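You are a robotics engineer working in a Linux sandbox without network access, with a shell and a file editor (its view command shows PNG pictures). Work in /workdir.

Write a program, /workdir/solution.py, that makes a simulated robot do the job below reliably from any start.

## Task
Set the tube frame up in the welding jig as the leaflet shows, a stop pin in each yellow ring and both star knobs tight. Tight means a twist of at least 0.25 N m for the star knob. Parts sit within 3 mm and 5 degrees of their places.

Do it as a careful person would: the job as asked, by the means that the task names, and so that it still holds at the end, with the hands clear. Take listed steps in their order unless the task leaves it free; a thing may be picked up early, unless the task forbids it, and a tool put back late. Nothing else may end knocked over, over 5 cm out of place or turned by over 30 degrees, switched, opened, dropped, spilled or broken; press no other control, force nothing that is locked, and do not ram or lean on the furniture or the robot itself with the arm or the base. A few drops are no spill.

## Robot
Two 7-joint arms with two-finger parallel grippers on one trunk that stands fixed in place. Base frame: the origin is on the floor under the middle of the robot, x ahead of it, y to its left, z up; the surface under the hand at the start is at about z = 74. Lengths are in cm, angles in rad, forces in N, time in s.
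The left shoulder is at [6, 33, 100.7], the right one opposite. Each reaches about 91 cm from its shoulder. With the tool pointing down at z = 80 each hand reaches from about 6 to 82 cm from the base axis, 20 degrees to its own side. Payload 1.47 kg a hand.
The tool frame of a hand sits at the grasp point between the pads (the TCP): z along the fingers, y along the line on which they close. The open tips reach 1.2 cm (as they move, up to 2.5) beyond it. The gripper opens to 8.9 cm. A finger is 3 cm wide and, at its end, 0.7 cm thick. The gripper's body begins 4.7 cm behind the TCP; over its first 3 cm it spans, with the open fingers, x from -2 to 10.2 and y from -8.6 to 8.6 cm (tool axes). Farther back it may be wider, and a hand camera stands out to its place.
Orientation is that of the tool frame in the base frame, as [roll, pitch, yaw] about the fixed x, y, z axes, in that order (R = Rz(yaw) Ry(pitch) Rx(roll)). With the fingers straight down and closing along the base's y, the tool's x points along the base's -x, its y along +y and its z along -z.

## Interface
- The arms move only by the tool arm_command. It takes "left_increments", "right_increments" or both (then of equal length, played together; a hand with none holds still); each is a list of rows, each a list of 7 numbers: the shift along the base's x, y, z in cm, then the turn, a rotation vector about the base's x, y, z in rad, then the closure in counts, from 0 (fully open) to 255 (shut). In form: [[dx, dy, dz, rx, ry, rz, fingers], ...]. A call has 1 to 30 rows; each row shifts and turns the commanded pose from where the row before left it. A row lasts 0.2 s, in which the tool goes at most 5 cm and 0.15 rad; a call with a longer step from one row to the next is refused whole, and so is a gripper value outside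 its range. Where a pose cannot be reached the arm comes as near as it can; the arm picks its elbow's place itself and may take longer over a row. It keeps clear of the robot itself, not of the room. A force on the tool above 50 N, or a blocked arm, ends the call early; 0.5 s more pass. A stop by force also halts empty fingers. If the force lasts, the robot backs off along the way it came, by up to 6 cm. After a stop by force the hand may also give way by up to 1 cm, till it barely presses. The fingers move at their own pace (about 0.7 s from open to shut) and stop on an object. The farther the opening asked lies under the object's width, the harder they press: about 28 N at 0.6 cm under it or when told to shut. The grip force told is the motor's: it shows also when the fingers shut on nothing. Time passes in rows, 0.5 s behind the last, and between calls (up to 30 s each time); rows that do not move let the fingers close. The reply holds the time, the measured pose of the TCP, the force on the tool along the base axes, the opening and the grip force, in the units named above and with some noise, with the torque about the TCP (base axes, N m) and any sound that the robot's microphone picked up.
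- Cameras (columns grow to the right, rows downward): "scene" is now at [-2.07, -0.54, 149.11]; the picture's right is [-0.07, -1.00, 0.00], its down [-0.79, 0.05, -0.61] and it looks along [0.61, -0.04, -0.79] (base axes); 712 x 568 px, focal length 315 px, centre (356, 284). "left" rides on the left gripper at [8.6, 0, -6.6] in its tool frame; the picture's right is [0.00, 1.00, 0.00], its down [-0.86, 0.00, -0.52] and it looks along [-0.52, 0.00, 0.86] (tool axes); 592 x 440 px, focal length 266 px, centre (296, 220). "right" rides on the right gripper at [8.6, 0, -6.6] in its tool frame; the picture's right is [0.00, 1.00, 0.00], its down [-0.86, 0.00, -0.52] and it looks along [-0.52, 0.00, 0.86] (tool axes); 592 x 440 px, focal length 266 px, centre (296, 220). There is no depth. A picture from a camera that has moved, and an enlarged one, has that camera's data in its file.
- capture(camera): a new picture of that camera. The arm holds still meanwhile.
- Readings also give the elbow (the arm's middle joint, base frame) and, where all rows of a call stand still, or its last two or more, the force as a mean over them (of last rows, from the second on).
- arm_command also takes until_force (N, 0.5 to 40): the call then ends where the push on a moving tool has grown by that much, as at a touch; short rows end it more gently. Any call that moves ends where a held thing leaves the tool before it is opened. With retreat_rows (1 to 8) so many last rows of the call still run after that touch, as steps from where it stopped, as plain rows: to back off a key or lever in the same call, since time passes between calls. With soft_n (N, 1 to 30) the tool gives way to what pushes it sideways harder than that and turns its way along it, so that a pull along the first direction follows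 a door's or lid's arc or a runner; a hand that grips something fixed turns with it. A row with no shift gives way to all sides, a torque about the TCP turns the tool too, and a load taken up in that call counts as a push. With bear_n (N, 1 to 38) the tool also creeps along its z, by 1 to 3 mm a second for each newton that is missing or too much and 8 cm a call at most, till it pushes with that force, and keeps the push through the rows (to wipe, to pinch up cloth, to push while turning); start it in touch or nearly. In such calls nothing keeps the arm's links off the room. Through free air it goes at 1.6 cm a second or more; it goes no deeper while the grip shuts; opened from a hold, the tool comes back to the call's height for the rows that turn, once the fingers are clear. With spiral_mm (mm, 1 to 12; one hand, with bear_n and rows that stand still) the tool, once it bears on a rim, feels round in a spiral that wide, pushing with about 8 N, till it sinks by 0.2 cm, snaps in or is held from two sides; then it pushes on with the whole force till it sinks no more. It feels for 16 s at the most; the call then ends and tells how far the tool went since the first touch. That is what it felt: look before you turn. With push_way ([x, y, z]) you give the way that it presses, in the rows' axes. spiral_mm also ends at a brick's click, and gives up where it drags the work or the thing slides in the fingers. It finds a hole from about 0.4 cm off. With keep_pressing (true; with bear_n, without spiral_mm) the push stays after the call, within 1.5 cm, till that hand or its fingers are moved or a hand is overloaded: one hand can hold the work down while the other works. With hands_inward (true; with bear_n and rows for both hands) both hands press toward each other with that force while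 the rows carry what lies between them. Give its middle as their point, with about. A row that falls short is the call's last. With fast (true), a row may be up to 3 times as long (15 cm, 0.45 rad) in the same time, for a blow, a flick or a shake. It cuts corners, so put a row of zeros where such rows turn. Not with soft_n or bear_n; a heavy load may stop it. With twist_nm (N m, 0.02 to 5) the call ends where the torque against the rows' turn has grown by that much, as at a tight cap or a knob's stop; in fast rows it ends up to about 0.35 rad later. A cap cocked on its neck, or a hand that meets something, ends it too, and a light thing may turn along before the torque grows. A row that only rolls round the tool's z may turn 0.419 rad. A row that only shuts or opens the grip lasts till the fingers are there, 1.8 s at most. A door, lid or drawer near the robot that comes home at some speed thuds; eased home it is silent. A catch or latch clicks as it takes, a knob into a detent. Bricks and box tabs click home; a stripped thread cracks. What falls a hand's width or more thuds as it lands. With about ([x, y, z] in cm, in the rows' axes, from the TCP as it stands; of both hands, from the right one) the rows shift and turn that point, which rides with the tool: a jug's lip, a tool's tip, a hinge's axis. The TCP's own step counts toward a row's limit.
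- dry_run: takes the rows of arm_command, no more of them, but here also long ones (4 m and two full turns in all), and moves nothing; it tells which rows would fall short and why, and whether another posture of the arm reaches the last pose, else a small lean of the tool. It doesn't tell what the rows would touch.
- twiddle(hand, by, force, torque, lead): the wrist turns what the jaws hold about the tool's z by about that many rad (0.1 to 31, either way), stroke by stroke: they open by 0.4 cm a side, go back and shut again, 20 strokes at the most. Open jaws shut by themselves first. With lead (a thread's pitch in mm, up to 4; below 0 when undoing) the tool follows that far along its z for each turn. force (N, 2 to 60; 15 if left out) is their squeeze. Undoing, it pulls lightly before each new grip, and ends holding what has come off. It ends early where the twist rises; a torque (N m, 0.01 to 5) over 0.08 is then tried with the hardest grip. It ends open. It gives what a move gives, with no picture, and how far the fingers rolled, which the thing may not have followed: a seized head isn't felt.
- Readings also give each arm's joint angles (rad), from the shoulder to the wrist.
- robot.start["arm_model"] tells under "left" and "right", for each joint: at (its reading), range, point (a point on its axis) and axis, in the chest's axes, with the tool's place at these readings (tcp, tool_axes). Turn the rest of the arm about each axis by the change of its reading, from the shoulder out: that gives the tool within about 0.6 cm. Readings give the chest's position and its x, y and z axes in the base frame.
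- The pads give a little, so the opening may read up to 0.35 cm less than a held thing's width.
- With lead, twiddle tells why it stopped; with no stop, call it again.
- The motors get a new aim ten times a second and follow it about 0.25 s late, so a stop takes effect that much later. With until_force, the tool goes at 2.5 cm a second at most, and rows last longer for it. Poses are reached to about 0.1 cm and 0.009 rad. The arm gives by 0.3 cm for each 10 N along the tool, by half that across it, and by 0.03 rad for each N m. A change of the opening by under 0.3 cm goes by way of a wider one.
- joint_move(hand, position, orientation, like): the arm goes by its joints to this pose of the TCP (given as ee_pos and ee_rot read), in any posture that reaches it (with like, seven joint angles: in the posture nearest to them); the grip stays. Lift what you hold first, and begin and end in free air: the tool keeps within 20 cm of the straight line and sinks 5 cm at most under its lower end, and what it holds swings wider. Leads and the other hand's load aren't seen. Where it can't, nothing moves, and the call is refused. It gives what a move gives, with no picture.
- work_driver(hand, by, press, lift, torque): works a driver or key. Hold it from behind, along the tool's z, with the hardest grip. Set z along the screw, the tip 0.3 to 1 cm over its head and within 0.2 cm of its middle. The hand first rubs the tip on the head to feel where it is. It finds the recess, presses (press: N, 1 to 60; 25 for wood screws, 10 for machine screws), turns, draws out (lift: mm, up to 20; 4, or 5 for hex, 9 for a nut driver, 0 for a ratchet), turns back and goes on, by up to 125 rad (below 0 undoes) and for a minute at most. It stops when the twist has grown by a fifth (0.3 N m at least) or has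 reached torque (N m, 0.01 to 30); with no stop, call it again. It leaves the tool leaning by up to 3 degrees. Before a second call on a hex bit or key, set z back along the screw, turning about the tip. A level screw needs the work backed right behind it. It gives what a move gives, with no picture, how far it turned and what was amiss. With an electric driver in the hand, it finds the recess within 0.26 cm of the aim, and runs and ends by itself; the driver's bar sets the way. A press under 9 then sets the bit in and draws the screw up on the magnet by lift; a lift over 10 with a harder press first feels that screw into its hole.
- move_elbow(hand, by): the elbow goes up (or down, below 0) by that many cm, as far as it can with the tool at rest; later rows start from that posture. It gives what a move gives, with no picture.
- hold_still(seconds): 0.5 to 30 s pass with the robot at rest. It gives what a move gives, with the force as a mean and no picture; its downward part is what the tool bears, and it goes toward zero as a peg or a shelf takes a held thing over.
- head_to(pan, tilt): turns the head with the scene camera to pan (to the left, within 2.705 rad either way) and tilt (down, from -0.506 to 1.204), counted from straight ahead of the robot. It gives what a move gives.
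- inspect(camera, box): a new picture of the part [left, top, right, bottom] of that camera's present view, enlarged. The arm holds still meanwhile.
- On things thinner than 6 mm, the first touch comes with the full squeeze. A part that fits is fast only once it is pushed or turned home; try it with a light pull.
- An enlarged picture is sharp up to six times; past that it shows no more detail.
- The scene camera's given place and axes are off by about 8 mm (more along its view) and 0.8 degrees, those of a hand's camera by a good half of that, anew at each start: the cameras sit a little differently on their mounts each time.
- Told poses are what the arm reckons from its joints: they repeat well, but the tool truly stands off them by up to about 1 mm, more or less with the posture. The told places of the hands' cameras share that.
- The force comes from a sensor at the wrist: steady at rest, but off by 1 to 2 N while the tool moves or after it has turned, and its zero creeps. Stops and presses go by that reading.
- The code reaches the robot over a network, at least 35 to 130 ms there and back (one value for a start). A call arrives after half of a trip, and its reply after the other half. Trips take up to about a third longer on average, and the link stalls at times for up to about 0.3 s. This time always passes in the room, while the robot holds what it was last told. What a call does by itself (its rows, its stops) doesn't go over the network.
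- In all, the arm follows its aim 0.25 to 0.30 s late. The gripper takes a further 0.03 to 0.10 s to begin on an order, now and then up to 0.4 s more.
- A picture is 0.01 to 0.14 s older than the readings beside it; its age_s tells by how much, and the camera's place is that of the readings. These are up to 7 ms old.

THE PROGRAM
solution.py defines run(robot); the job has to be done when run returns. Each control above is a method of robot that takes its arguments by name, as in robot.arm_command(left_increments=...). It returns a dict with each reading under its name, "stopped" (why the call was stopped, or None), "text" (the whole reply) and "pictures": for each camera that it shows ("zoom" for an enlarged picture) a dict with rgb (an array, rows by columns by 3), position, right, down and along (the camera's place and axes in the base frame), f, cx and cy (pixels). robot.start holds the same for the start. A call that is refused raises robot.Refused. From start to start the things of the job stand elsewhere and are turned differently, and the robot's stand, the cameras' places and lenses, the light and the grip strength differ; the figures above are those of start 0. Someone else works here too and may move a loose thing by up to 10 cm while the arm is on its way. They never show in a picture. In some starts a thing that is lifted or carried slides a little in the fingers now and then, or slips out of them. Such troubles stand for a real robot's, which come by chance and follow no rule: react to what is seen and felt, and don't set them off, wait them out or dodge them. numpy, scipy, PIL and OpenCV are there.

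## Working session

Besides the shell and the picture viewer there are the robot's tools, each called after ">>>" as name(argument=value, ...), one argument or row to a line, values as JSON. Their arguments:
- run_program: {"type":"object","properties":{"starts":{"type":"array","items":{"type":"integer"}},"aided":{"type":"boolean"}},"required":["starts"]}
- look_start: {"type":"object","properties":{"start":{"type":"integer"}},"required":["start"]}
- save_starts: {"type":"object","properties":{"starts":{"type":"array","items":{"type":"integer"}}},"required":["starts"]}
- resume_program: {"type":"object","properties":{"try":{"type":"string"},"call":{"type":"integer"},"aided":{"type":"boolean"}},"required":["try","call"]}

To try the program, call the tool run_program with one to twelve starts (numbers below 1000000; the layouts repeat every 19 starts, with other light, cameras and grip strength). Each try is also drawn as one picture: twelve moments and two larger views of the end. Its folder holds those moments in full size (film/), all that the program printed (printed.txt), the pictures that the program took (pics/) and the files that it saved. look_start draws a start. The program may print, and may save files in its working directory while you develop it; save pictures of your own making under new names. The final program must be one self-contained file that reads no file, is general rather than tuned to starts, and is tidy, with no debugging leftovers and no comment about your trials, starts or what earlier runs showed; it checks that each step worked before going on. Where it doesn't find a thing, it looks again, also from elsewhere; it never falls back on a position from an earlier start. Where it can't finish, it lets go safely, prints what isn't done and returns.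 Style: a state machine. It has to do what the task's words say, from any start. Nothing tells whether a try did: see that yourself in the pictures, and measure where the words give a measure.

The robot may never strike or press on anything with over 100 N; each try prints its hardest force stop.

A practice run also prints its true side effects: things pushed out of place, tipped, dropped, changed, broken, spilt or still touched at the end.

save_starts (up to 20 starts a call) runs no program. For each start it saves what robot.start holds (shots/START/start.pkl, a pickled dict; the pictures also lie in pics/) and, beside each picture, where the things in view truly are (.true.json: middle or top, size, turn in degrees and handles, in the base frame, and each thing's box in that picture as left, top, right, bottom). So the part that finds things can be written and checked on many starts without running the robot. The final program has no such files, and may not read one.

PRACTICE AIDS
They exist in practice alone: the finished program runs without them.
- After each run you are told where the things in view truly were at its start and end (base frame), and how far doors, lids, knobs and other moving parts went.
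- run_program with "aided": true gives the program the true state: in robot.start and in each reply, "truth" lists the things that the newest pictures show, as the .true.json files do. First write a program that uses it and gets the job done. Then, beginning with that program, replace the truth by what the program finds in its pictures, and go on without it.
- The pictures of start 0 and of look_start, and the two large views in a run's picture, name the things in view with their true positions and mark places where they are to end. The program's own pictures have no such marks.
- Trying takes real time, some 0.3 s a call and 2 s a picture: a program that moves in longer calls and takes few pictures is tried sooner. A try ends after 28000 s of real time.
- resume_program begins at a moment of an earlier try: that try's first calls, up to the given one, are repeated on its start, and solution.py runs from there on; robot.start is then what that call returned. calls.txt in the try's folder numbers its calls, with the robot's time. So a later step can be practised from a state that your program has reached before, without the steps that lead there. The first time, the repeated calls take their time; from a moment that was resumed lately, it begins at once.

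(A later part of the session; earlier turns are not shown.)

```bash
cd /workdir && cat src/a_base.py src/b_shapes.py
```

```text
"""Set the tube frame up in the welding jig.

A state machine surveys the bench, then fetches and fits the parts in the
leaflet's order: stop pins, long tubes, short tubes, cross tube, clamp bars and
star knobs.  Everything is located by matching the outlines of its known shape
to the edges in the pictures.  Lengths are in cm and poses are 4 x 4 matrices.
"""

import itertools
from dataclasses import dataclass, field, replace
from enum import Enum, auto
from functools import cached_property, lru_cache

import cv2
import numpy as np
from scipy.optimize import least_squares, linear_sum_assignment
from scipy.spatial import ConvexHull
from scipy.spatial.transform import Rotation

# --------------------------------------------------------------------------
# Geometry
# --------------------------------------------------------------------------

X, Y, Z = np.eye(3)


def unit(v):
    v = np.asarray(v, float)
    return v / np.maximum(np.linalg.norm(v, axis=-1, keepdims=True), 1e-9)


def wrap(angle, period=2 * np.pi):
    return (angle + period / 2) % period - period / 2


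def heading(v):
    return np.arctan2(v[..., 1], v[..., 0])


def turn(rotvec):
    return cv2.Rodrigues(np.asarray(rotvec, float))[0]


def turn_between(a, b):
    """The shortest rotation that takes the unit vector a to b."""
    axis = np.cross(a, b)
    return turn(unit(axis) * np.arctan2(np.linalg.norm(axis), a @ b))


def rotvec_of(matrix):
    return Rotation.from_matrix(matrix).as_rotvec()


def pose_at(position, rotation=np.eye(3)):
    pose = np.eye(4)
    pose[:3, :3], pose[:3, 3] = rotation, position
    return pose


def inverse(pose):
    back = pose[:3, :3].T
    return pose_at(-back @ pose[:3, 3], back)


def carry(pose, points):
    return np.asarray(points) @ pose[:3, :3].T + pose[:3, 3]


def shifted(pose, shift):
    return pose_at(pose[:3, 3] + shift, pose[:3, :3])


def nudged(pose, twist):
    """The pose shifted by twist[:3] and turned about its origin by twist[3:]."""
    return pose_at(pose[:3, 3] + twist[:3], turn(twist[3:]) @ pose[:3, :3])


def apart(a, b):
    return float(np.linalg.norm(a[:3, 3] - b[:3, 3]))


def angle_between(a, b):
    return float(np.linalg.norm(rotvec_of(b[:3, :3] @ a[:3, :3].T)))


def twist_between(a, b):
    return np.r_[b[:3, 3] - a[:3, 3], rotvec_of(b[:3, :3] @ a[:3, :3].T)]


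def tool_axes(yaw, tilt=0.0):
    """Fingers down, camera toward yaw; tilt swings the tips the same way."""
    return turn(Z * yaw) @ turn(-Y * tilt) @ np.diag([1.0, -1.0, -1.0])


def freedoms(shifts=(), turns=()):
    """Twists along which a fit may move a pose, each as long as its range."""
    none = np.zeros(3)
    return np.array([np.r_[s, none] for s in shifts] + [np.r_[none, t] for t in turns])


def ring_of(radius, z, count=32, centre=(0.0, 0.0)):
    angles = np.arange(count) * 2 * np.pi / count
    return np.c_[centre[0] + radius * np.cos(angles), centre[1] + radius * np.sin(angles), np.full(count, z)]


def lathe(profile, count=32, centre=(0.0, 0.0)):
    return np.array([ring_of(radius, z, count, centre) for z, radius in profile])


def block(xs, ys, zs):
    corners = [(xs[0], ys[0]), (xs[1], ys[0]), (xs[1], ys[1]), (xs[0], ys[1])]
    return np.array([[(x, y, z) for x, y in corners] for z in zs], float)


class Hull:
    """A convex solid, as the planes that bound it."""

    def __init__(self, planes, corners):
        self.planes, self.corners = planes, corners
        self.low, self.high = corners.min(0), corners.max(0)

    @classmethod
    def around(cls, points):
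        points = np.reshape(points, (-1, 3))
        hull = ConvexHull(points)
        return cls(np.unique(hull.equations.round(4), axis=0), points[hull.vertices])

    def at(self, pose):
        return Hull(self.planes @ inverse(pose), carry(pose, self.corners))

    def distance(self, points):
        return (points @ self.planes[:, :3].T + self.planes[:, 3]).max(-1)

    def hides(self, eye, points, grow=-0.03):
        start = self.planes[:, :3] @ eye + self.planes[:, 3] - grow
        rate = (points - eye) @ self.planes[:, :3].T
        cross = -start / np.where(abs(rate) < 1e-9, 1e-9, rate)
        enter = np.where(rate < 0, cross, 0).max(-1)
        leave = np.where(rate >= 0, cross, 1).min(-1)
        return enter < leave


class Shape:
    """A solid made of lofts (stacks of closed sections), with its edges sampled.

    marks are (closed curve, outward normal) pairs for holes and paint.
    """

    def __init__(self, lofts, step, marks=(), coarse=None):
        self.pieces = [Hull.around(loft) for loft in lofts]
        self.hulls = [Hull.around(loft) for loft in coarse] if coarse else self.pieces
        edges = [(*edge, i) for i, loft in enumerate(lofts) for edge in self.edges(loft)]
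        for curve, normal in marks:
            edges += [(a, b, normal, normal, True, -1) for a, b in zip(curve, np.roll(curve, -1, 0))]
        rows = []
        for a, b, first, second, sharp, piece in edges:
            length = np.linalg.norm(b - a)
            count = int(np.clip(round(length / step), 1, 24))
            for along in (np.arange(count) + 0.5) / count:
                weight = min(length / count, 2 * step)
                rows.append((a + (b - a) * along, (b - a) / length, first, second, sharp, piece, weight))
        (self.points, self.tangents, self.first, self.second,
         self.sharp, self.piece, self.weights) = map(np.array, zip(*rows))
        self.radius = np.linalg.norm(self.points, axis=1).max()

    @staticmethod
    def edges(loft):
        ahead = np.roll(loft, -1, 1)
        sides = unit(np.cross(ahead[1:] - loft[:-1], loft[1:] - ahead[:-1]))
        caps = [unit(np.cross(loft[k], ahead[k]).sum(0)) * sign for k, sign in ((0, -1), (-1, 1))]
        count = loft.shape[1]
        faces = np.concatenate([[[caps[0]] * count], sides, [[caps[1]] * count]])
        for k, j in itertools.product(range(len(loft)), range(count)):
            below, above = faces[k, j], faces[k + 1, j]
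            yield loft[k, j], ahead[k, j], below, above, below @ above < 0.6
            if k + 1 < len(loft):
                before, after = sides[k, j - 1], sides[k, j]
                yield loft[k, j], loft[k + 1, j], before, after, before @ after < 0.6

    def outline(self, pose, eye):
        """Points, directions and weights of the edges that show from eye."""
        eye = carry(inverse(pose), eye)
        sight = eye - self.points
        first = np.einsum("ij,ij->i", sight, self.first) > 0
        second = np.einsum("ij,ij->i", sight, self.second) > 0
        chosen = np.flatnonzero((first != second) | (self.sharp & first))
        if len(self.pieces) > 1:
            for i, piece in enumerate(self.pieces):
                chosen = chosen[(self.piece[chosen] == i) | ~piece.hides(eye, self.points[chosen])]
        tangents = self.tangents[chosen]
        shortening = np.sqrt(1.001 - np.einsum("ij,ij->i", tangents, unit(sight[chosen])) ** 2)
        return carry(pose, self.points[chosen]), tangents @ pose[:3, :3].T, self.weights[chosen] * shortening

    def solids(self, pose):
        return [hull.at(pose) for hull in self.hulls]

    def drop(self, rotation):
        """How far the lowest point lies under the origin."""
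        return -min((piece.corners @ rotation[2]).min() for piece in self.pieces)



# --------------------------------------------------------------------------
# The things of the job.  Places are in the frame of the jig plate: origin in
# the middle of its top, x across it away from the robot, y along it.
# --------------------------------------------------------------------------

TABLE = -3.25
TABLE_X, TABLE_Y = (-40.0, 41.5), (-62.5, 62.5)
RING_RADIUS = 1.57
STUD_HEIGHT = 5.6
RACK_HEIGHT = 2.9
TUBE = 2.5
BAR = 1.2
RINGS = np.array([(10, -12.5, 0), (10, 12.5, 0), (5, -17.5, 0), (5, 17.5, 0), (0, -2.5, 0),
                  (0, 2.5, 0), (-5, -17.5, 0), (-5, 17.5, 0), (-10, -12.5, 0), (-10, 12.5, 0)])
STUDS = [(0, -7.5), (0, 7.5)]
HOLES = [(x, y) for x in range(-10, 11, 5) for y in np.arange(-17.5, 18, 5) if (x, y) not in STUDS]
RACK_HOLES = [(4.8 * i, y) for i in range(-2, 3) for y in (-2.4, 2.4)]
SEAT = -0.1  # the plate's face, under the raised rings


def tube_shape(length, mitre):
    """A square tube along x; a mitred one has its long side toward -y."""
    def loft(half, corner, steps):
        section = np.array([(sy * (half - corner) + corner * np.cos(angle), sz * (half - corner) + corner * np.sin(angle))
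                            for quarter, (sy, sz) in enumerate(((1, 1), (-1, 1), (-1, -1), (1, -1)))
                            for angle in (quarter + np.linspace(0, 1, steps)) * np.pi / 2])
        reach = length / 2 - mitre * (section[:, 0] + TUBE / 2)
        return np.array([np.c_[-reach, section], np.c_[reach, section]])
    mouths = zip(loft(TUBE / 2 - 0.2, 0, 1), unit([(-1, mitre, 0), (1, mitre, 0)]))
    return Shape([loft(TUBE / 2, 0.33, 3)], 0.2, mouths, coarse=[loft(TUBE / 2, 0, 1)])


def knob_shape():
    """Five lobes, the first toward x, over a round hub; the origin is in the head."""
    def star(z, inset, count=60):
        angles = np.arange(count) * 2 * np.pi / count
        return ring_of(2.03 + 0.17 * np.cos(5 * angles) - inset, z, count)
    head = np.array([star(-0.6, 0.15), star(-0.45, 0), star(0.45, 0), star(0.6, 0.15)])
    hub = [(-1.75, 1.0), (-0.6, 1.0)]
    return Shape([head, lathe(hub)], 0.2, [(ring_of(0.52, 0.6, 16), Z), (ring_of(0.52, -1.75, 16), -Z)],
                 coarse=[np.array([star(-0.6, 0, 20), star(0.6, 0, 20)]), lathe(hub, 8)])


def pin_shape():
    head = [(0.0, 1.18), (1.15, 1.18), (1.95, 0.9)]
    shank = [(-2.15, 0.57), (-1.85, 0.76), (0.0, 0.76)]
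    return Shape([lathe(head), lathe(shank)], 0.15, coarse=[lathe(head, 12), lathe([(-2.15, 0.78), (0, 0.78)], 8)])


def bar_shape():
    return Shape([block((-9.17, 9.17), (-1.22, 1.22), (-BAR / 2, BAR / 2))], 0.2,
                 [(ring_of(0.46, side * BAR / 2, 16), side * Z) for side in (1, -1)])


def easel(half):
    return np.r_[block((0, 19), (-half, half), [0]), block((16.2, 19), (-half, half), [25])]


@dataclass(frozen=True, eq=False)
class Kind:
    """How a thing looks and lies, and for a part also where it goes."""

    name: str
    shape: Shape
    colour: tuple      # lowest and highest tones, counted from the bench top's
    spine: np.ndarray  # that colour shows at these points, raised by rise
    rise: float
    rests: list        # how it may lie: rotation, and the yaw after which that repeats
    symmetries: tuple = (np.eye(3),)
    places: tuple = ()


def spine_along(axis, reach, middle=(0, 0, 0)):
    return middle + np.linspace(-reach, reach, 9)[:, None] * axis


def places(height, *spots):
    return tuple(pose_at((x, y, height), turn(Z * np.pi / 2 * quarters)) for x, y, quarters in spots)


def spins(axis, count):
    return tuple(turn(axis * 2 * np.pi * k / count) for k in range(count))


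def products(first, second):
    return tuple(a @ b for a in first for b in second)


FLAT, ON_SIDE, ROUND, HALF = np.eye(3), turn(X * np.pi / 2), 2 * np.pi, np.pi
STEEL = ((-0.55, -0.32, 0.14), (1.0, -0.165, 0.34))
MITRED = [(FLAT, ROUND), (ON_SIDE, ROUND), (ON_SIDE.T, ROUND)]

PIN = Kind("stop pin", pin_shape(), ((-0.42, -0.22, 0.04), (1.0, -0.02, 0.3)), np.array([(0, 0, 0.95)]), 1.0,
           [(FLAT, 0), (turn(Y * np.pi), 0)] + [(turn(Y * np.radians(lean)), ROUND) for lean in (90, 78, 55, 30)],
           spins(Z, 24), places(SEAT, *RINGS))
LONG = Kind("long tube", tube_shape(32.35, 1), STEEL, spine_along(X, 13), TUBE / 2, MITRED,
            spins(Y, 2), places(SEAT + TUBE / 2, (7.5, 0, 1), (-7.5, 0, -1)))
SHORT = Kind("short tube", tube_shape(17.35, 1), STEEL, spine_along(X, 6), TUBE / 2, MITRED,
             spins(Y, 2), places(SEAT + TUBE / 2, (0, 15, 2), (0, -15, 0)))
CROSS = Kind("cross tube", tube_shape(12.35, 0), STEEL, spine_along(X, 5), TUBE / 2, [(FLAT, HALF)],
             products(spins(X, 4), spins(Z, 2)), places(SEAT + TUBE / 2, (0, 0, 0)))
CLAMP = Kind("clamp bar", bar_shape(), ((-1.2, -1.0, 0.4), (0.6, -0.2, 1.2)), spine_along(X, 8, 0.8 * Y), BAR / 2,
             [(FLAT, HALF), (ON_SIDE, HALF)], products(spins(X, 2), spins(Z, 2)),
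             places(SEAT + TUBE + BAR / 2, *((*stud, 0) for stud in STUDS)))
KNOB = Kind("star knob", knob_shape(), ((-1.5, 0.45, -0.3), (0.6, 3.0, 0.6)), ring_of(1.2, 0, 5), 0.4,
            [(FLAT, ROUND / 5), (turn(Y * np.pi), ROUND / 5), (turn(Y * 0.95) @ turn(Z * np.pi), ROUND)],
            spins(Z, 5), places(SEAT + TUBE + BAR + 1.75, *((*stud, 0) for stud in STUDS)))
ORDER = (PIN, LONG, SHORT, CROSS, CLAMP, KNOB)

RACK = Kind("pin rack", Shape([block((-11.9, 11.9), (-4.7, 4.7), (-RACK_HEIGHT, 0))], 0.5,
                              [(ring_of(0.82, 0, 10, hole), Z) for hole in RACK_HOLES]),
            ((-0.6, 0.09, -0.35), (0.2, 0.3, -0.08)), spine_along(X, 10), 0.0, [(FLAT, HALF)])
LEAFLET = Kind("leaflet", Shape([easel(20.7)], 1.0, coarse=[easel(21.2)]),
               ((0.1, -0.16, 0.03), (1.2, -0.03, 0.3)), spine_along(Y, 19, (0.75, 0, 1.15)), 0.0, [(FLAT, HALF / 3)])

PLATE_FACE = Shape([], 0.3, [(ring_of(RING_RADIUS, 0, 24, ring), Z) for ring in RINGS]
                   + [(ring_of(0.82, SEAT, 12, hole), Z) for hole in HOLES if [*hole, 0] not in RINGS.tolist()])
JIG = ([block((-12.5, 12.5), (-20, 20), (TABLE, SEAT))]
       + [lathe([(SEAT, 0.42), (STUD_HEIGHT, 0.42)], 8, stud) for stud in STUDS]
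       + [block((-14.9, 14.9), (y - 1.4, y + 1.4), (TABLE, TABLE + 0.4)) for y in (-15, 15)])
BENDER = [block((19.8, 38.8), (39.6, 58.5), (TABLE, TABLE + 1.3)), lathe([(TABLE, 4.6), (6.8, 4.6)], 12, (29.4, 49.1)),
          *(lathe([(TABLE, 1.4), (7.7, 1.4)], 8, post) for post in ((22.6, 47.1), (27.4, 55.9)))]
ANVIL = [block((20.7, 39.1), (-57.4, -43.2), (TABLE, 10.8))]
WALLS = [block((TABLE_X[1] + 2, 70), (-90, 90), (TABLE, 120)), block((-60, 70), (-90, TABLE_Y[0] - 6), (TABLE, 120))]
BOLTED_DOWN = [Hull.around(loft) for loft in JIG + BENDER + ANVIL + WALLS]
```

```bash
cd /workdir && cat src/i_job.py
```

```text
# --------------------------------------------------------------------------
# The state machine
# --------------------------------------------------------------------------

BENCH_HEIGHT = 74.0  # roughly; the hand cameras measure it
HOVER = {PIN: 3.1, LONG: 2.9, SHORT: 3.2, CROSS: 3.1, CLAMP: 3.9, KNOB: 2.7}
LEAD_IN = {LONG: (0.25, 0.6, 0.3), SHORT: (-0.2, 1.7, 0.8)}  # aside along the tube's y, till this height, home by that
CONVINCING = 0.4
MAX_SETBACKS = 30
MAX_MOVES = 70


class State(Enum):
    CALIBRATE = auto()
    SURVEY = auto()
    CHOOSE = auto()
    SEEK = auto()
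    APPROACH = auto()
    GRIP = auto()
    CARRY = auto()
    LOWER = auto()
    RELEASE = auto()
    SHOVE = auto()
    TIGHTEN = auto()
    RECOVER = auto()
    FINISH = auto()
    END = auto()


class JigJob:
    """Each state is a method of the same name that gives the next state."""

    def __init__(self, robot):
        self.link = Link(robot)
        self.head = Head(self.link)
        self.arms = [Arm(self.link, "left"), Arm(self.link, "right")]
        self.things, self.phantoms = [], []
        self.move = Move()
        self.held = None       # the carried part's pose in the tool's frame
        self.goal = None       # where that part is to be let go
        self.calibrated = False
        self.surveyed = False  # nothing was touched since the last survey
        self.setbacks = self.moves = self.searches = 0

    def run(self):
        state = State.CALIBRATE
        while state is not State.END:
            trace("==", state.name, self.link.readings["clock"])
            try:
                state = getattr(self, state.name.lower())()
            except Setback as setback:
                print(f"{state.name.lower()}: {setback}")
                self.setbacks += 1
                state = State.RECOVER if self.setbacks < MAX_SETBACKS + 3 else State.END
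        for task in self.undone():
            print("Not done:", task)

    # What is known

    def open_places(self, kind):
        return [place for place in kind.places if not any(t.kind is kind and t.sits_at(place) for t in self.things)]

    def loose(self, kind):
        return [t for t in self.things if t.kind is kind and not t.placed]

    def slack_knobs(self):
        return [t for t in self.things if t.kind is KNOB and t.placed and not t.tight]

    def undone(self):
        tasks = [f"{len(self.open_places(kind))} x {kind.name} not in place" for kind in ORDER if self.open_places(kind)]
        return tasks + ["star knob not tight"] * len(self.slack_knobs())

    def next_kind(self):
        return next((kind for kind in ORDER if self.open_places(kind)), None)

    def solids(self, without=None):
        return solids_of(t for t in self.things if t is not without)

    def terrain(self, without=None):
        return Terrain(self.solids(without))

    def clear_away(self, but=None):
        """Park every arm but that one, and make that one ready."""
        for arm in self.arms:
            arm.frame = arm.usual_frame
            if not arm.parked and (arm is not but or arm.contorted):
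                arm.travel(arm.ready_pose, self.terrain())
                arm.unpark() if arm is but else arm.park()
        if but and but.parked:
            but.unpark()

    # Finding things

    def calibrate(self):
        for arm in self.arms:
            arm.park()
        plate, picture = self.sight_plate()
        plates = []
        for arm in self.arms:
            arm.frame = arm.usual_frame = inverse(plate)
            self.clear_away(but=arm)
            result = calibrate(self.calibration_pictures(arm), plate, 3.0)
            if result is None:
                raise Setback(f"the {arm.name} camera does not make out the jig")
            arm.mount, arm.usual_frame = result[0], inverse(result[1])
            plates.append(result[1])
        self.clear_away()
        result = calibrate([picture], nudged(plates[0], twist_between(*plates) / 2), 0.001)
        if result is None:
            raise Setback("the cameras disagree about the jig")
        self.head.mount, self.head.frame = result[0], inverse(result[1])
        self.calibrated = True
        return State.SURVEY

    def sight_plate(self):
        """The plate's rough pose in the base frame, and an enlarged picture of it."""
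        z = BENCH_HEIGHT - TABLE
        for pan in (0.0, 0.5, -0.5):
            self.link.call("head_to", pan=pan, tilt=0.92)
            self.head.lens = self.link.picture("scene")
            whole = View(self.head.lens)
            spots = whole.on_level(np.argwhere(whole.yellow)[:, ::-1], z)
            spots = spots[np.hypot(*spots.T[:2]) < 90]
            if len(spots):
                view = self.head.look(np.median(spots, 0)[None], 23.0)
                plate = find_plate([view], z)
                if plate is not None:
                    return plate, view.picture
        raise Setback("the jig is not to be seen")

    @staticmethod
    def calibration_pictures(arm):
        outward = unit(-arm.shoulder * (1, 1, 0))
        middle = -outward * max(6, np.hypot(*arm.shoulder[:2]) - 61)
        pictures = []
        for aside, height, spin, tilt in ((10, 18, -1.7, 0), (10, 13, 0, 0), (-10, 13, 0, 0), (-10, 18, 1.7, 0),
                                          (0, 13, 1.0, 0), (0, 13, 0, 0.7)):
            position = middle + arm.side * aside * np.cross(Z, outward) + height * Z
            arm.go([pose_at(position, tool_axes(heading(outward) + arm.side * spin, tilt))])
            arm.call("hold_still", seconds=0.6)
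            pictures.append(arm.look().picture)
        return pictures

    def survey(self):
        """Look the whole bench over: check what is in place, and find everything else anew."""
        self.clear_away()
        view = self.head.panorama()
        kept = [t for t in self.things if t.placed]
        for part in list(kept):
            match = fit(part.kind.shape, part.pose, [view], resting_moves(part.kind, part.pose, 0.3),
                        solids_of(t for t in kept if t is not part))
            trace("kept", part.kind.name, match.pose[:3, 3], match.support, match.seen)
            if match.seen > 0.25:
                part.pose = match.pose
                if match.support < 0.3 or not part.placed:
                    kept.remove(part)
        search = Search(view, kept, self.phantoms)
        for kind in (LEAFLET, RACK, KNOB, CLAMP, LONG, SHORT, CROSS, PIN):
            missing = max(len(kind.places), 1) - sum(t.kind is kind for t in kept)
            if missing:
                search.find(kind, missing)
        self.things, self.surveyed = search.things, True
        sketch("survey", [view], [(t.kind.shape, t.pose) for t in self.things])
        trace("found", *[(t.kind.name, t.pose[:3, 3], t.pose[2, 2], t.support) for t in self.things if t not in kept])
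        return State.CHOOSE

    def seek(self):
        """Look for the next part with the hand cameras, where the scene camera may not see it."""
        kind = self.next_kind()
        self.searches += 1
        self.things = [t for t in self.things if t not in self.loose(kind)]
        for spot in SEEK_SPOTS:
            arm = min(self.arms, key=lambda arm: abs(arm.shoulder[1] - spot[1]))
            self.clear_away(but=arm)
            if self.look_around(arm, np.r_[spot, TABLE], kind):
                return State.CHOOSE
        self.phantoms = []
        return State.SURVEY

    def look_around(self, arm, spot, kind):
        """Search round a spot from a hand's breadth or two above it; gives the part if one is there."""
        axes = [tool_axes(heading(spot - arm.shoulder), tilt) for tilt in (0.2, 0.5, 0.8)]
        poses = np.array([pose_at(spot - a @ (-2.8, 0, 12.2), a) for a in axes])
        arm.opening = FULL_OPENING
        arm.travel(poses[arm.strain(poses).argmin()], self.terrain(), land=False)
        view = arm.look()
        found = Search(view, self.things).find(kind, 1)
        sketch("around", [view], [(t.kind.shape, t.pose) for t in found])
        trace("around", spot, *[(t.pose[:3, 3], t.pose[:3, 2], t.support) for t in found])
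        found = [t for t in found if t.support > 0.45]
        self.things += found
        return found[0] if found else None

    # Choosing

    def choose(self):
        kind = self.next_kind()
        if self.setbacks >= MAX_SETBACKS or self.moves >= MAX_MOVES:
            return State.FINISH
        if kind is None:
            return State.TIGHTEN if self.slack_knobs() else State.FINISH if self.surveyed else State.SURVEY
        new_stage = kind in (LONG, CLAMP) and self.move.part and self.move.part.kind is not kind
        if new_stage and not self.surveyed:
            return State.SURVEY
        planner, places = Planner(self.things, self.arms), self.open_places(kind)
        parts = [part for part in self.loose(kind) if not planner.covered(part)]
        move = planner.next_move(parts, places) if parts else Move()
        if move.cost < np.inf:
            self.move = move
            return State.APPROACH
        if not self.surveyed:
            return State.SURVEY
        move = cheapest(planner.shove(part, places) for part in parts)
        if move.cost < np.inf:
            self.move = move
            return State.SHOVE
        return State.SEEK if self.searches < 5 else State.FINISH

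    # Fetching

    def approach(self):
        """Measure the part from close by, and plan its move again with that."""
        part, arm = self.move.part, self.move.arm
        self.moves += 1
        trace("move", part.kind.name, arm.name, self.move.cost, self.move.final, part.pose[:3, 3], part.pose[:3, 2], "to", self.move.goal[:3, 3], self.move.goal[:3, 2])
        if not self.examine(part, arm, self.move.pick):
            return State.CHOOSE
        planner = Planner(self.things, self.arms, favourite=arm)
        places = self.open_places(part.kind)
        if self.move.final:
            places = [place for place in places if apart(place, self.move.goal) < 2]
        if not places or part.placed:
            return State.CHOOSE
        self.move = planner.next_move([part], places)
        return State.GRIP if self.move.cost < np.inf and self.move.arm is arm else State.CHOOSE

    def examine(self, part, arm, tool):
        """Refine a part's pose from above that tool pose; False if it lies otherwise than was thought."""
        kind, terrain = part.kind, self.terrain()
        self.clear_away(but=arm)
        arm.opening = GRASPS[kind].width + 3.0
        arm.travel(shifted(tool, 6.0 * Z), terrain, land=False)
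        points = carry(part.pose, kind.shape.points)
        views = [arm.look(points)]
        if not lies_square(kind, part.pose):
            asides = np.array([shifted(arm.pose, 2 * Z + side * 7 * arm.pose[:3, 1] * (1, 1, 0)) for side in (1, -1)])
            costs = np.minimum(crowding(asides, arm.opening, terrain, arm.shoulder), 9) + arm.strain(asides)
            arm.travel(asides[costs.argmin()], terrain, land=False)
            views.append(arm.look(points))
        match = fit(kind.shape, part.pose, views, resting_moves(kind, part.pose, 0.7), self.solids(part))
        trace("examined", twist_between(part.pose, match.pose) * [1, 1, 1, 57, 57, 57], match.support, match.seen)
        sketch("examine", views, [(kind.shape, match.pose)])
        if match.support > CONVINCING:
            part.pose, part.support = match.pose, 1.0
            return True
        self.things.remove(part)
        self.phantoms.append(part)
        found = self.look_around(arm, part.pose[:3, 3], kind)
        if not found or apart(found.pose, part.pose) > 3:
            raise Setback(f"the {kind.name} is not where it was seen")
        return False

    def grip(self):
        move, part, arm = self.move, self.move.part, self.move.arm
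        closing = move.pick[:3, 1]
        above = shifted(move.pick, 4.5 * unit(Z - closing[2] * closing))
        self.surveyed = False
        trace("grip", move.cost, move.openings, (inverse(part.pose) @ move.pick)[:3, 3], move.pick[:3, 2], move.put[:3, 2])
        arm.opening = move.openings[0]
        arm.travel(above, self.terrain())
        arm.settle(above)
        if arm.feel([move.pick], 6.0) > 0.3:
            arm.shunned.append(move.pick)
            raise Setback(f"the fingers met something on the way down to the {part.kind.name}")
        width = arm.set_fingers(0.0)
        trace("width", width, arm.reading("ft_force"), twist_between(move.pick, arm.pose) * [1, 1, 1, 57, 57, 57])
        if abs(width - GRASPS[part.kind].width) > 0.3:
            arm.set_fingers(move.openings[0])
            raise Setback(f"the fingers shut to {width:.1f} cm, which is not the {part.kind.name}")
        self.held = inverse(arm.pose) @ part.pose
        self.held[1, 3] = 0.0
        self.goal = move.goal
        arm.go([above], step=1.5)
        self.check_hold()
        return State.CARRY

    def holding(self):
        return self.held is not None and self.move.arm.reading("width") > 1.0

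    def check_hold(self):
        if not self.holding():
            raise Setback(f"the {self.move.part.kind.name} is no longer in the fingers")

    def carry(self):
        part, arm = self.move.part, self.move.arm
        height = HOVER[part.kind] - LET_GO.get(part.kind, 0) if self.move.final else 1.5
        load = carry(self.held, part.kind.shape.points[::2])
        arm.travel(shifted(self.goal, height * Z) @ inverse(self.held), self.terrain(part), load)
        self.check_hold()
        return State.LOWER

    # Fitting

    def views_of(self, part, arm):
        """The part from the hand and from the head, both tied to the jig where it shows."""
        points = carry(part.pose, part.kind.shape.points)
        view = arm.look(np.r_[points, points * (1, 1, 0)], 5.0)
        if (abs(part.pose[:2, 3]) < (14, 22)).all():
            view = arm.sight_jig(view, part.pose[:3, 3] * (1, 1, 0), self.solids())
        return [view, self.head.look(points, 2.0, arm)]

    def measure_hold(self):
        """See how the part sits in the fingers."""
        part, arm = self.move.part, self.move.arm
        shape, part.pose = part.kind.shape, arm.pose @ self.held
        views = self.views_of(part, arm)
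        pose, (side, closing, ahead) = arm.pose @ self.held, arm.pose[:3, :3].T
        matches = []
        for slide, swing, handicap in ((0.25, 0.1, 0.0), (1.0, 0.3, 0.03), (1.5, 1.0, 0.06)):
            turns = [swing / shape.radius * closing, 0.1 / max(shape.radius, 5) * Z]
            turns += [0.3 * pose[:3, 2]] * (part.kind is KNOB)
            match = fit(shape, pose, views, freedoms([slide * side, 0.2 * closing, slide * ahead], turns), self.solids(part))
            matches.append((match.support - handicap, match.pose))
            trace("hold", (twist_between(pose, match.pose).reshape(2, 3) @ arm.pose[:3, :3]).ravel() * [1, 1, 1, 57, 57, 57], match.support, match.seen)
        support, pose = max(matches, key=lambda entry: entry[0])
        sketch("hold", views, [(shape, pose), (PLATE_FACE, np.eye(4))])
        if support < 0.3:
            raise Setback(f"cannot see how the {part.kind.name} sits in the fingers")
        part.pose, self.held = pose, inverse(arm.pose) @ pose

    def lower(self):
        part, arm, kind = self.move.part, self.move.arm, self.move.part.kind
        final = self.move.final
        seat = shifted(self.goal, -Z * LET_GO[PIN]) if kind is PIN and (final or self.goal[2, 2] < 0.5) else self.goal
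        height = (HOVER[kind] - LET_GO[KNOB] * (kind is KNOB)) if final else 1.5
        aside, *heights = LEAD_IN.get(kind, (0, 0, 0)) if final else (0, 0, 0)
        for attempt in range(4):
            for _ in range(3):
                self.measure_hold()
                seat = part.nearest_alike(seat)
                home = seat @ inverse(self.held)
                entry = shifted(home, aside * seat[:3, 1])
                hover = shifted(entry, height * Z)
                change = np.hypot(*(hover - arm.pose)[:2, 3]) + 10 * angle_between(hover, arm.pose)
                if not np.isfinite(crowding(hover[None], GRASPS[kind].width, self.terrain(part), arm.shoulder)[0]):
                    raise Setback(f"the {kind.name} has turned too far in the fingers")
                arm.settle(hover)
                if change < 0.8:
                    break
            fingers = carry(home, arm.model.fingers)
            stay = max(-0.2, (self.terrain(part).height(fingers) + 0.15 - fingers[:, 2]).max())
            way = [shifted(entry, heights[0] * Z), shifted(home, heights[1] * Z)] if aside else []
            arm.feel(way + [shifted(home, stay * Z)], 8.0 if kind is LONG else 5.0, step=0.3)
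            self.check_hold()
            left = arm.pose[2, 3] - home[2, 3] - max(stay, 0)
            trace("lowered", kind.name, attempt, "stay", stay, "left", left, arm.reading("ft_force"), twist_between(home, arm.pose) * [1, 1, 1, 57, 57, 57])
            if left > 0.4 and final and attempt and kind not in LEAD_IN:
                arm.follow([arm.pose] * 3, bear_n=9, spiral_mm=3 + attempt, push_way=[0, 0, -1])
                self.check_hold()
                left = arm.pose[2, 3] - home[2, 3] - max(stay, 0)
                trace("spiral left", left, twist_between(home, arm.pose))
            if left <= 0.4 or not final:
                return State.RELEASE
            arm.go([shifted(arm.pose, Z * (hover - arm.pose)[2, 3])], step=1.5)
        raise Setback(f"the {kind.name} does not go into its place")

    def release(self):
        """Let go, lift the hand and see where the part has come to rest."""
        part, arm, kind = self.move.part, self.move.arm, self.move.part.kind
        part.pose, self.held = arm.pose @ self.held, None
        arm.set_fingers(self.move.openings[1])
        arm.go([shifted(arm.pose, 5.0 * Z)], step=1.5)
        rest = part.nearest_alike(self.goal)
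        if self.move.final and kind is not KNOB:
            rest[2, 3] = kind.places[0][2, 3]
        elif not self.move.final:
            rest[2, 3] = TABLE + kind.shape.drop(rest[:3, :3])
        part.pose = rest
        if not self.move.final:
            return State.CHOOSE
        views = self.views_of(part, arm)
        moves = np.r_[resting_moves(kind, rest, 0.1 if kind is PIN else 0.4), freedoms([0.6 * Z])]
        match = fit(kind.shape, rest, views, moves, self.solids(part))
        trace("rests", kind.name, twist_between(rest, match.pose) * [1, 1, 1, 57, 57, 57], match.support, match.seen)
        sketch("rests", views, [(kind.shape, match.pose)])
        if match.support < 0.35:
            self.things.remove(part)
            raise Setback(f"the {kind.name} does not show in its place")
        part.pose = match.pose
        return State.CHOOSE

    def shove(self):
        """Push a part that cannot be gripped where it lies to where it can."""
        move, arm = self.move, self.move.arm
        self.moves += 1
        before = move.part.pose
        if not self.examine(move.part, arm, move.pick):
            return State.CHOOSE
        start, end = (shifted(pose, (move.part.pose - before)[:3, 3] * (1, 1, 0)) for pose in (move.pick, move.put))
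        self.surveyed = False
        arm.opening = move.openings[0]
        arm.travel(shifted(start, 4.5 * Z), self.terrain())
        if arm.feel([start], 6.0) > 0.3 or arm.feel([end], 14.0) > 1.0:
            arm.shunned.append(start)
        arm.go([shifted(arm.pose, 0.5 * unit((start - end)[:3, 3]))], step=1.5)
        arm.go([shifted(arm.pose, 8.0 * Z)])
        return State.SURVEY

    def tighten(self):
        knob = self.slack_knobs()[0]
        place = min(KNOB.places, key=lambda place: apart(place, knob.pose))
        arm = min(self.arms, key=lambda arm: np.linalg.norm(place[:3, 3] - arm.shoulder))
        self.moves += 1
        self.surveyed = False
        self.clear_away(but=arm)
        flats = heading(knob.pose[:3, 0]) + np.pi / 2
        outward = heading(place[:3, 3] - arm.shoulder)
        tool = pose_at((*place[:2, 3], knob.pose[2, 3] + finger_tip(GRASPS[KNOB].width) - 0.9),
                       tool_axes(outward + wrap(flats - outward, np.pi / 5)))
        arm.opening = 6.5
        arm.travel(shifted(tool, 4.0 * Z), self.terrain())
        self.views_of(knob, arm)
        arm.settle(shifted(tool, 4.0 * Z))
        if arm.feel([tool], 6.0) > 0.3:
            raise Setback("the fingers met something on the way down to the star knob")
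        for _ in range(6):
            reply = arm.call("twiddle", hand=arm.name, by=25.0, force=20.0, torque=KNOB_TORQUE, lead=1.25)
            trace("twiddle", reply["stopped"], reply.get("fingers rolled"), arm.pose[:3, 3], arm.reading("torque"))
            if "rose to the torque" in (reply["stopped"] or ""):
                knob.tight = True
                break
        arm.go([shifted(arm.pose, 5.0 * Z)], step=1.5)
        arm.travel(shifted(tool, 4.0 * Z), self.terrain())
        knob.pose = knob.nearest_alike(place)
        views = self.views_of(knob, arm)
        match = fit(KNOB.shape, knob.pose, views, freedoms([0.2 * X, 0.2 * Y, 0.9 * Z], [0.63 * Z]), self.solids(knob))
        trace("tightened", twist_between(knob.pose, match.pose), match.support)
        sketch("tight", views, [(KNOB.shape, match.pose)])
        knob.pose = match.pose
        knob.tight = knob.tight and match.support > 0.35 and apart(match.pose, place) < 0.4
        if not knob.tight:
            raise Setback("the star knob is not screwed down")
        return State.CHOOSE

    # Ending

    def recover(self):
        """Put down whatever is held, lift the hands clear and start again from a fresh look."""
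        if self.holding():
            self.put_aside()
        self.held = None
        for arm in self.arms:
            if not arm.parked and arm.pose[2, 3] < 14:
                if arm.opening < arm.reading("width") - 0.3:
                    arm.set_fingers(arm.reading("width") + 0.8)
                arm.follow(paced([arm.pose, shifted(arm.pose, Z * (14 - arm.pose[2, 3]))], 2.0))
        return State.SURVEY if self.calibrated else State.CALIBRATE

    def put_aside(self):
        part, arm = self.move.part, self.move.arm
        terrain = self.terrain(part)
        arm.go([shifted(arm.pose, 4.0 * Z)], step=1.5)
        part.pose = arm.pose @ self.held
        spot = free_spot(part.kind, part.pose[:3, :3], terrain, self.arms)
        tool = (part.pose if spot is None else spot) @ inverse(self.held)
        arm.travel(shifted(tool, 5.0 * Z), terrain, carry(self.held, 1.2 * part.kind.shape.points[::2]) + 2 * Z)
        arm.feel([shifted(tool, -0.3 * Z)], 8.0)
        self.held = None

    def finish(self):
        self.clear_away()
        return State.END


KNOB_TORQUE = 0.45
SEEK_SPOTS = [(15, 8), (15, -12), (0, 25), (26, 32), (5, 50), (-24, 42), (-5, 0), (-26, 0),
              (0, -27), (26, -32), (5, -48), (-24, -42)]


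def run(robot):
    JigJob(robot).run()
```

```bash
cd /workdir && cat src/h_arm.py
```

```text
# --------------------------------------------------------------------------
# The robot
# --------------------------------------------------------------------------


class Setback(Exception):
    """A step did not turn out as planned."""


class Link:
    """Makes the robot's calls and keeps its latest readings."""

    def __init__(self, robot):
        self.robot, self.readings = robot, dict(robot.start)

    def call(self, control, **arguments):
        try:
            reply = getattr(self.robot, control)(**arguments)
        except self.robot.Refused as refusal:
            raise Setback(f"{control} was refused: {refusal}") from refusal
        self.readings.update(reply)
        return reply

    def picture(self, camera, box=None):
        if box is None:
            return self.call("capture", camera=camera)["pictures"][camera]
        return self.call("inspect", camera=camera, box=np.round(box).astype(int).tolist())["pictures"]["zoom"]


def paced(poses, step):
    """One pose for each row of a move through these poses that starts and ends gently."""
    twists = [twist_between(a, b) for a, b in itertools.pairwise(poses)]
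    marks = np.cumsum([0] + [max(np.linalg.norm(t[:3]) / step, np.linalg.norm(t[3:]) / 0.14, 1e-6) for t in twists])
    count = int(marks[-1]) + (3 if marks[-1] > 0.4 else 1)
    speeds = np.minimum(np.minimum(np.arange(count) + 1, count - np.arange(count)), 3)
    places = np.interp(speeds.cumsum() / speeds.sum() * marks[-1], marks, np.arange(len(marks))) * (1 - 1e-9)
    return [nudged(poses[int(place)], place % 1 * twists[int(place)]) for place in places]


def camera_pose(picture):
    view = View(picture)
    return pose_at(view.eye, view.axes.T)


class Arm:
    """One arm with its gripper and camera; poses are in the jig's frame."""

    def __init__(self, link, name):
        self.link, self.name, self.side = link, name, 1 if name == "left" else -1
        self.mount, self.frame, self.usual_frame = np.zeros(6), np.eye(4), np.eye(4)
        self.lens = link.readings["pictures"][name]
        self.lens_in_tool = inverse(self.told_pose()) @ camera_pose(self.lens)
        self.told = self.told_pose()
        self.opening, self.parked, self.shunned = FULL_OPENING, False, []

    def reading(self, name):
        return self.link.readings[f"{self.name}_{name}"]

    def told_pose(self):
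        return pose_at(self.reading("ee_pos"), Rotation.from_euler("xyz", self.reading("ee_rot")).as_matrix())

    def call(self, control, **arguments):
        reply = self.link.call(control, **arguments)
        self.told = self.told_pose()
        return reply

    @property
    def pose(self):
        return self.frame @ self.told

    @property
    def shoulder(self):
        return carry(self.usual_frame, np.add(self.link.readings["chest position"], (6, 33 * self.side, 0)))

    @property
    def model(self):
        return hand_model(round(self.reading("width"), 1))

    def strain(self, tools):
        """As strain, and dearer round the poses at which something went wrong."""
        cost = strain(tools, self.shoulder)
        for pose in self.shunned:
            unlike = np.linalg.norm((tools - pose)[..., :3, :] / (0.5, 0.5, 0.5, 2.0), axis=(-2, -1))
            cost = cost + 4 * np.exp(-unlike ** 2)
        return cost

    def follow(self, poses, **options):
        """Go through the poses, one a row; gives why that ended early, or None."""
        back = self.frame[:3, :3]
        closure = round(255 * (1 - min(self.opening / FULL_OPENING, 1)))
        rows = [(twist_between(a, b).reshape(2, 3) @ back).round(5).ravel().tolist() + [closure]
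                for a, b in itertools.pairwise([self.pose, *poses])]
        for first in range(0, len(rows), 30):
            reply = self.call("arm_command", **{f"{self.name}_increments": rows[first:first + 30]}, **options)
            if reply["stopped"]:
                trace("stopped", reply["stopped"], self.reading("ft_force"), twist_between(poses[-1], self.pose))
                return reply["stopped"]
        return None

    def go(self, *legs, step=4.5):
        """Move freely along each list of poses in turn."""
        poses = [self.pose]
        for leg in legs:
            poses += paced([poses[-1], *leg], step)
        stopped = self.follow(poses[1:] + poses[-1:] * 2)
        if stopped:
            raise Setback(f"the {self.name} arm was stopped: {stopped}")
        if apart(self.pose, poses[-1]) > 0.7 or angle_between(self.pose, poses[-1]) > 0.06:
            trace("short", twist_between(poses[-1], self.pose), self.reading("joint angles"))
            self.shunned.append(poses[-1])
            raise Setback(f"the {self.name} arm fell short")

    def settle(self, pose):
        """Close in on a pose nearby."""
        for _ in range(3):
            if apart(self.pose, pose) > 0.025 or angle_between(self.pose, pose) > 0.003:
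                self.go([pose], step=2.0)
        trace("settled", twist_between(pose, self.pose) * [1, 1, 1, 57, 57, 57])

    def feel(self, poses, force, step=0.45):
        """Move slowly till the push has grown by force; gives how far short of the end that was."""
        self.follow(paced([self.pose, *poses], step) + poses[-1:], until_force=force)
        return apart(self.pose, poses[-1])

    def set_fingers(self, opening):
        self.opening = opening
        self.follow([self.pose] * 3)
        return self.reading("width")

    def travel(self, goal, terrain, load=np.zeros((0, 3)), land=True):
        """Go over whatever is in the way, no higher than it takes; load is points in the tool's frame."""
        hands = self.model, hand_model(round(max(self.opening, self.reading("width")), 1))
        points = np.concatenate([load] + [np.r_[hand.fingers, hand.body] for hand in hands])
        start, routes = self.pose, []
        (_, lean0, spin0), (_, lean1, spin1) = posture(start, self.shoulder), posture(goal, self.shoulder)
        length = apart(start, goal) + 12 * (abs(spin1 - spin0) + np.linalg.norm(lean1 - lean0))
        shares = np.linspace(0, 1, int(length / 1.5) + 2)
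        for bulge in (0, 0.15, 0.3):
            poses = []
            for share in shares:
                position = (1 - share) * start[:3, 3] + share * goal[:3, 3] - X * bulge * length * np.sin(np.pi * share)
                yaw = heading(position - self.shoulder) + spin0 + share * (spin1 - spin0)
                poses.append(pose_at(position, turn(np.cross(lean0 + share * (lean1 - lean0), Z)) @ tool_axes(yaw)))
            poses = np.array(poses)
            swept = placed_by(poses, points)
            needs = np.maximum((terrain.height(swept, 1.75) + 1.5 - swept[..., 2]).max(1), 0)
            poses[:, 2, 3] += (needs - 0.6 * length * abs(shares - shares[:, None])).max(1)
            routes.append((needs.max() + 12 * bulge + np.minimum(strain(poses, self.shoulder), 30).mean(), list(poses)))
        route = min(routes, key=lambda entry: entry[0])[1]
        trace("travel", self.name, goal[:3, 3], "top", max(p[2, 3] for p in route), "ends", route[0][2, 3] - start[2, 3], route[-1][2, 3] - goal[2, 3])
        self.go(route[:1], route[1:], *[[goal]] * land, step=3.5 if len(load) else 4.5)
        trace("joints", self.reading("joint angles"), self.reading("elbow"))

    def swing(self, position, joints):
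        self.call("joint_move", hand=self.name, position=position, orientation=[np.pi, 0.0, 0.0], like=joints)
        if np.linalg.norm(self.told[:3, 3] - position) > 3:
            raise Setback(f"the {self.name} arm did not get to its waiting place")

    def park(self):
        """Lift the hand out of the other arm's way and out of the scene camera's view."""
        if not self.parked:
            self.swing([27.0, 42.0 * self.side, 123.0], [-0.4, -0.64, 0.0, 1.82, 0.0, 1.97, -0.4])
            self.parked = True

    def unpark(self):
        self.parked = False
        self.swing([60.0, 27.0 * self.side, 101.0], [0.1, 0.15, 0.0, 1.7, 0.0, 1.3, 0.1])

    @property
    def ready_pose(self):
        return self.frame @ pose_at((60.0, 27.0 * self.side, 101.0), tool_axes(0))

    @property
    def contorted(self):
        return np.abs(self.reading("joint angles"))[[0, 2, 4]].max() > 1.7

    def look(self, points=None, margin=3.0):
        """A view from the hand, enlarged round the points if there are any."""
        box = None
        if points is not None:
            lens = self.told @ self.lens_in_tool
            aimed = dict(self.lens, **dict(zip(("right", "down", "along", "position"), lens[:3].T)))
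            box = View(aimed, self.mount, self.frame).box_around(points, margin)
        picture = self.link.picture(self.name, box)
        self.told = camera_pose(picture) @ inverse(self.lens_in_tool)
        return self.view_of(picture)

    def view_of(self, picture):
        return View(picture, self.mount, self.frame, [hull.at(self.pose) for hull in self.model.jaws])

    def sight_jig(self, view, centre, solids):
        """Tie the arm's frame afresh to the holes that show round centre; gives the view in that frame."""
        moves = freedoms(0.3 * np.eye(3), np.diag([0.004, 0.004, 0.008]))
        moves[:, :3] -= np.cross(moves[:, 3:], centre)
        match = fit(PLATE_FACE, np.eye(4), [view], moves, solids)
        trace("jig", carry(match.pose, centre) - centre, 57 * rotvec_of(match.pose[:3, :3]), match.support, match.seen)
        if match.support > 0.35:
            self.frame = inverse(match.pose) @ self.frame
        return self.view_of(view.picture)


class Head:
    """The scene camera."""

    def __init__(self, link):
        self.link, self.mount, self.frame = link, np.zeros(6), np.eye(4)
        self.lens = link.readings["pictures"]["scene"]

    def view_of(self, picture, screens=()):
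        return View(picture, self.mount, self.frame, screens)

    def look(self, points, margin=3.0, arm=None):
        screens = [hull.at(arm.pose) for hull in arm.model.jaws + arm.model.bulk] if arm else []
        return self.view_of(self.link.picture("scene", self.view_of(self.lens).box_around(points, margin)), screens)

    def panorama(self):
        """The whole bench, put together from enlarged pictures."""
        whole = self.view_of(self.lens)
        bench = np.mgrid[TABLE_X[0]:TABLE_X[1], TABLE_Y[0]:TABLE_Y[1] + 1, TABLE:2:4].reshape(3, -1).T
        pixels = whole.project(bench[whole.frames(bench, 0)])
        size = np.round(whole.size * max(whole.f / 1450, 1 / 6))

        def starts(values, span):
            return np.linspace(values.min(), values.max() - span, int(np.ptp(values) // (span - 4)) + 1)

        tiles = []
        for top in starts(pixels[:, 1], size[1]):
            for left in starts(pixels[abs(pixels[:, 1] - top - size[1] / 2) < size[1] / 2, 0], size[0]):
                corner = np.clip(np.round((left, top)), 0, whole.size - size)
                tiles.append(self.link.picture("scene", np.r_[corner, corner + size]))
        return self.view_of(stitched(tiles))
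```

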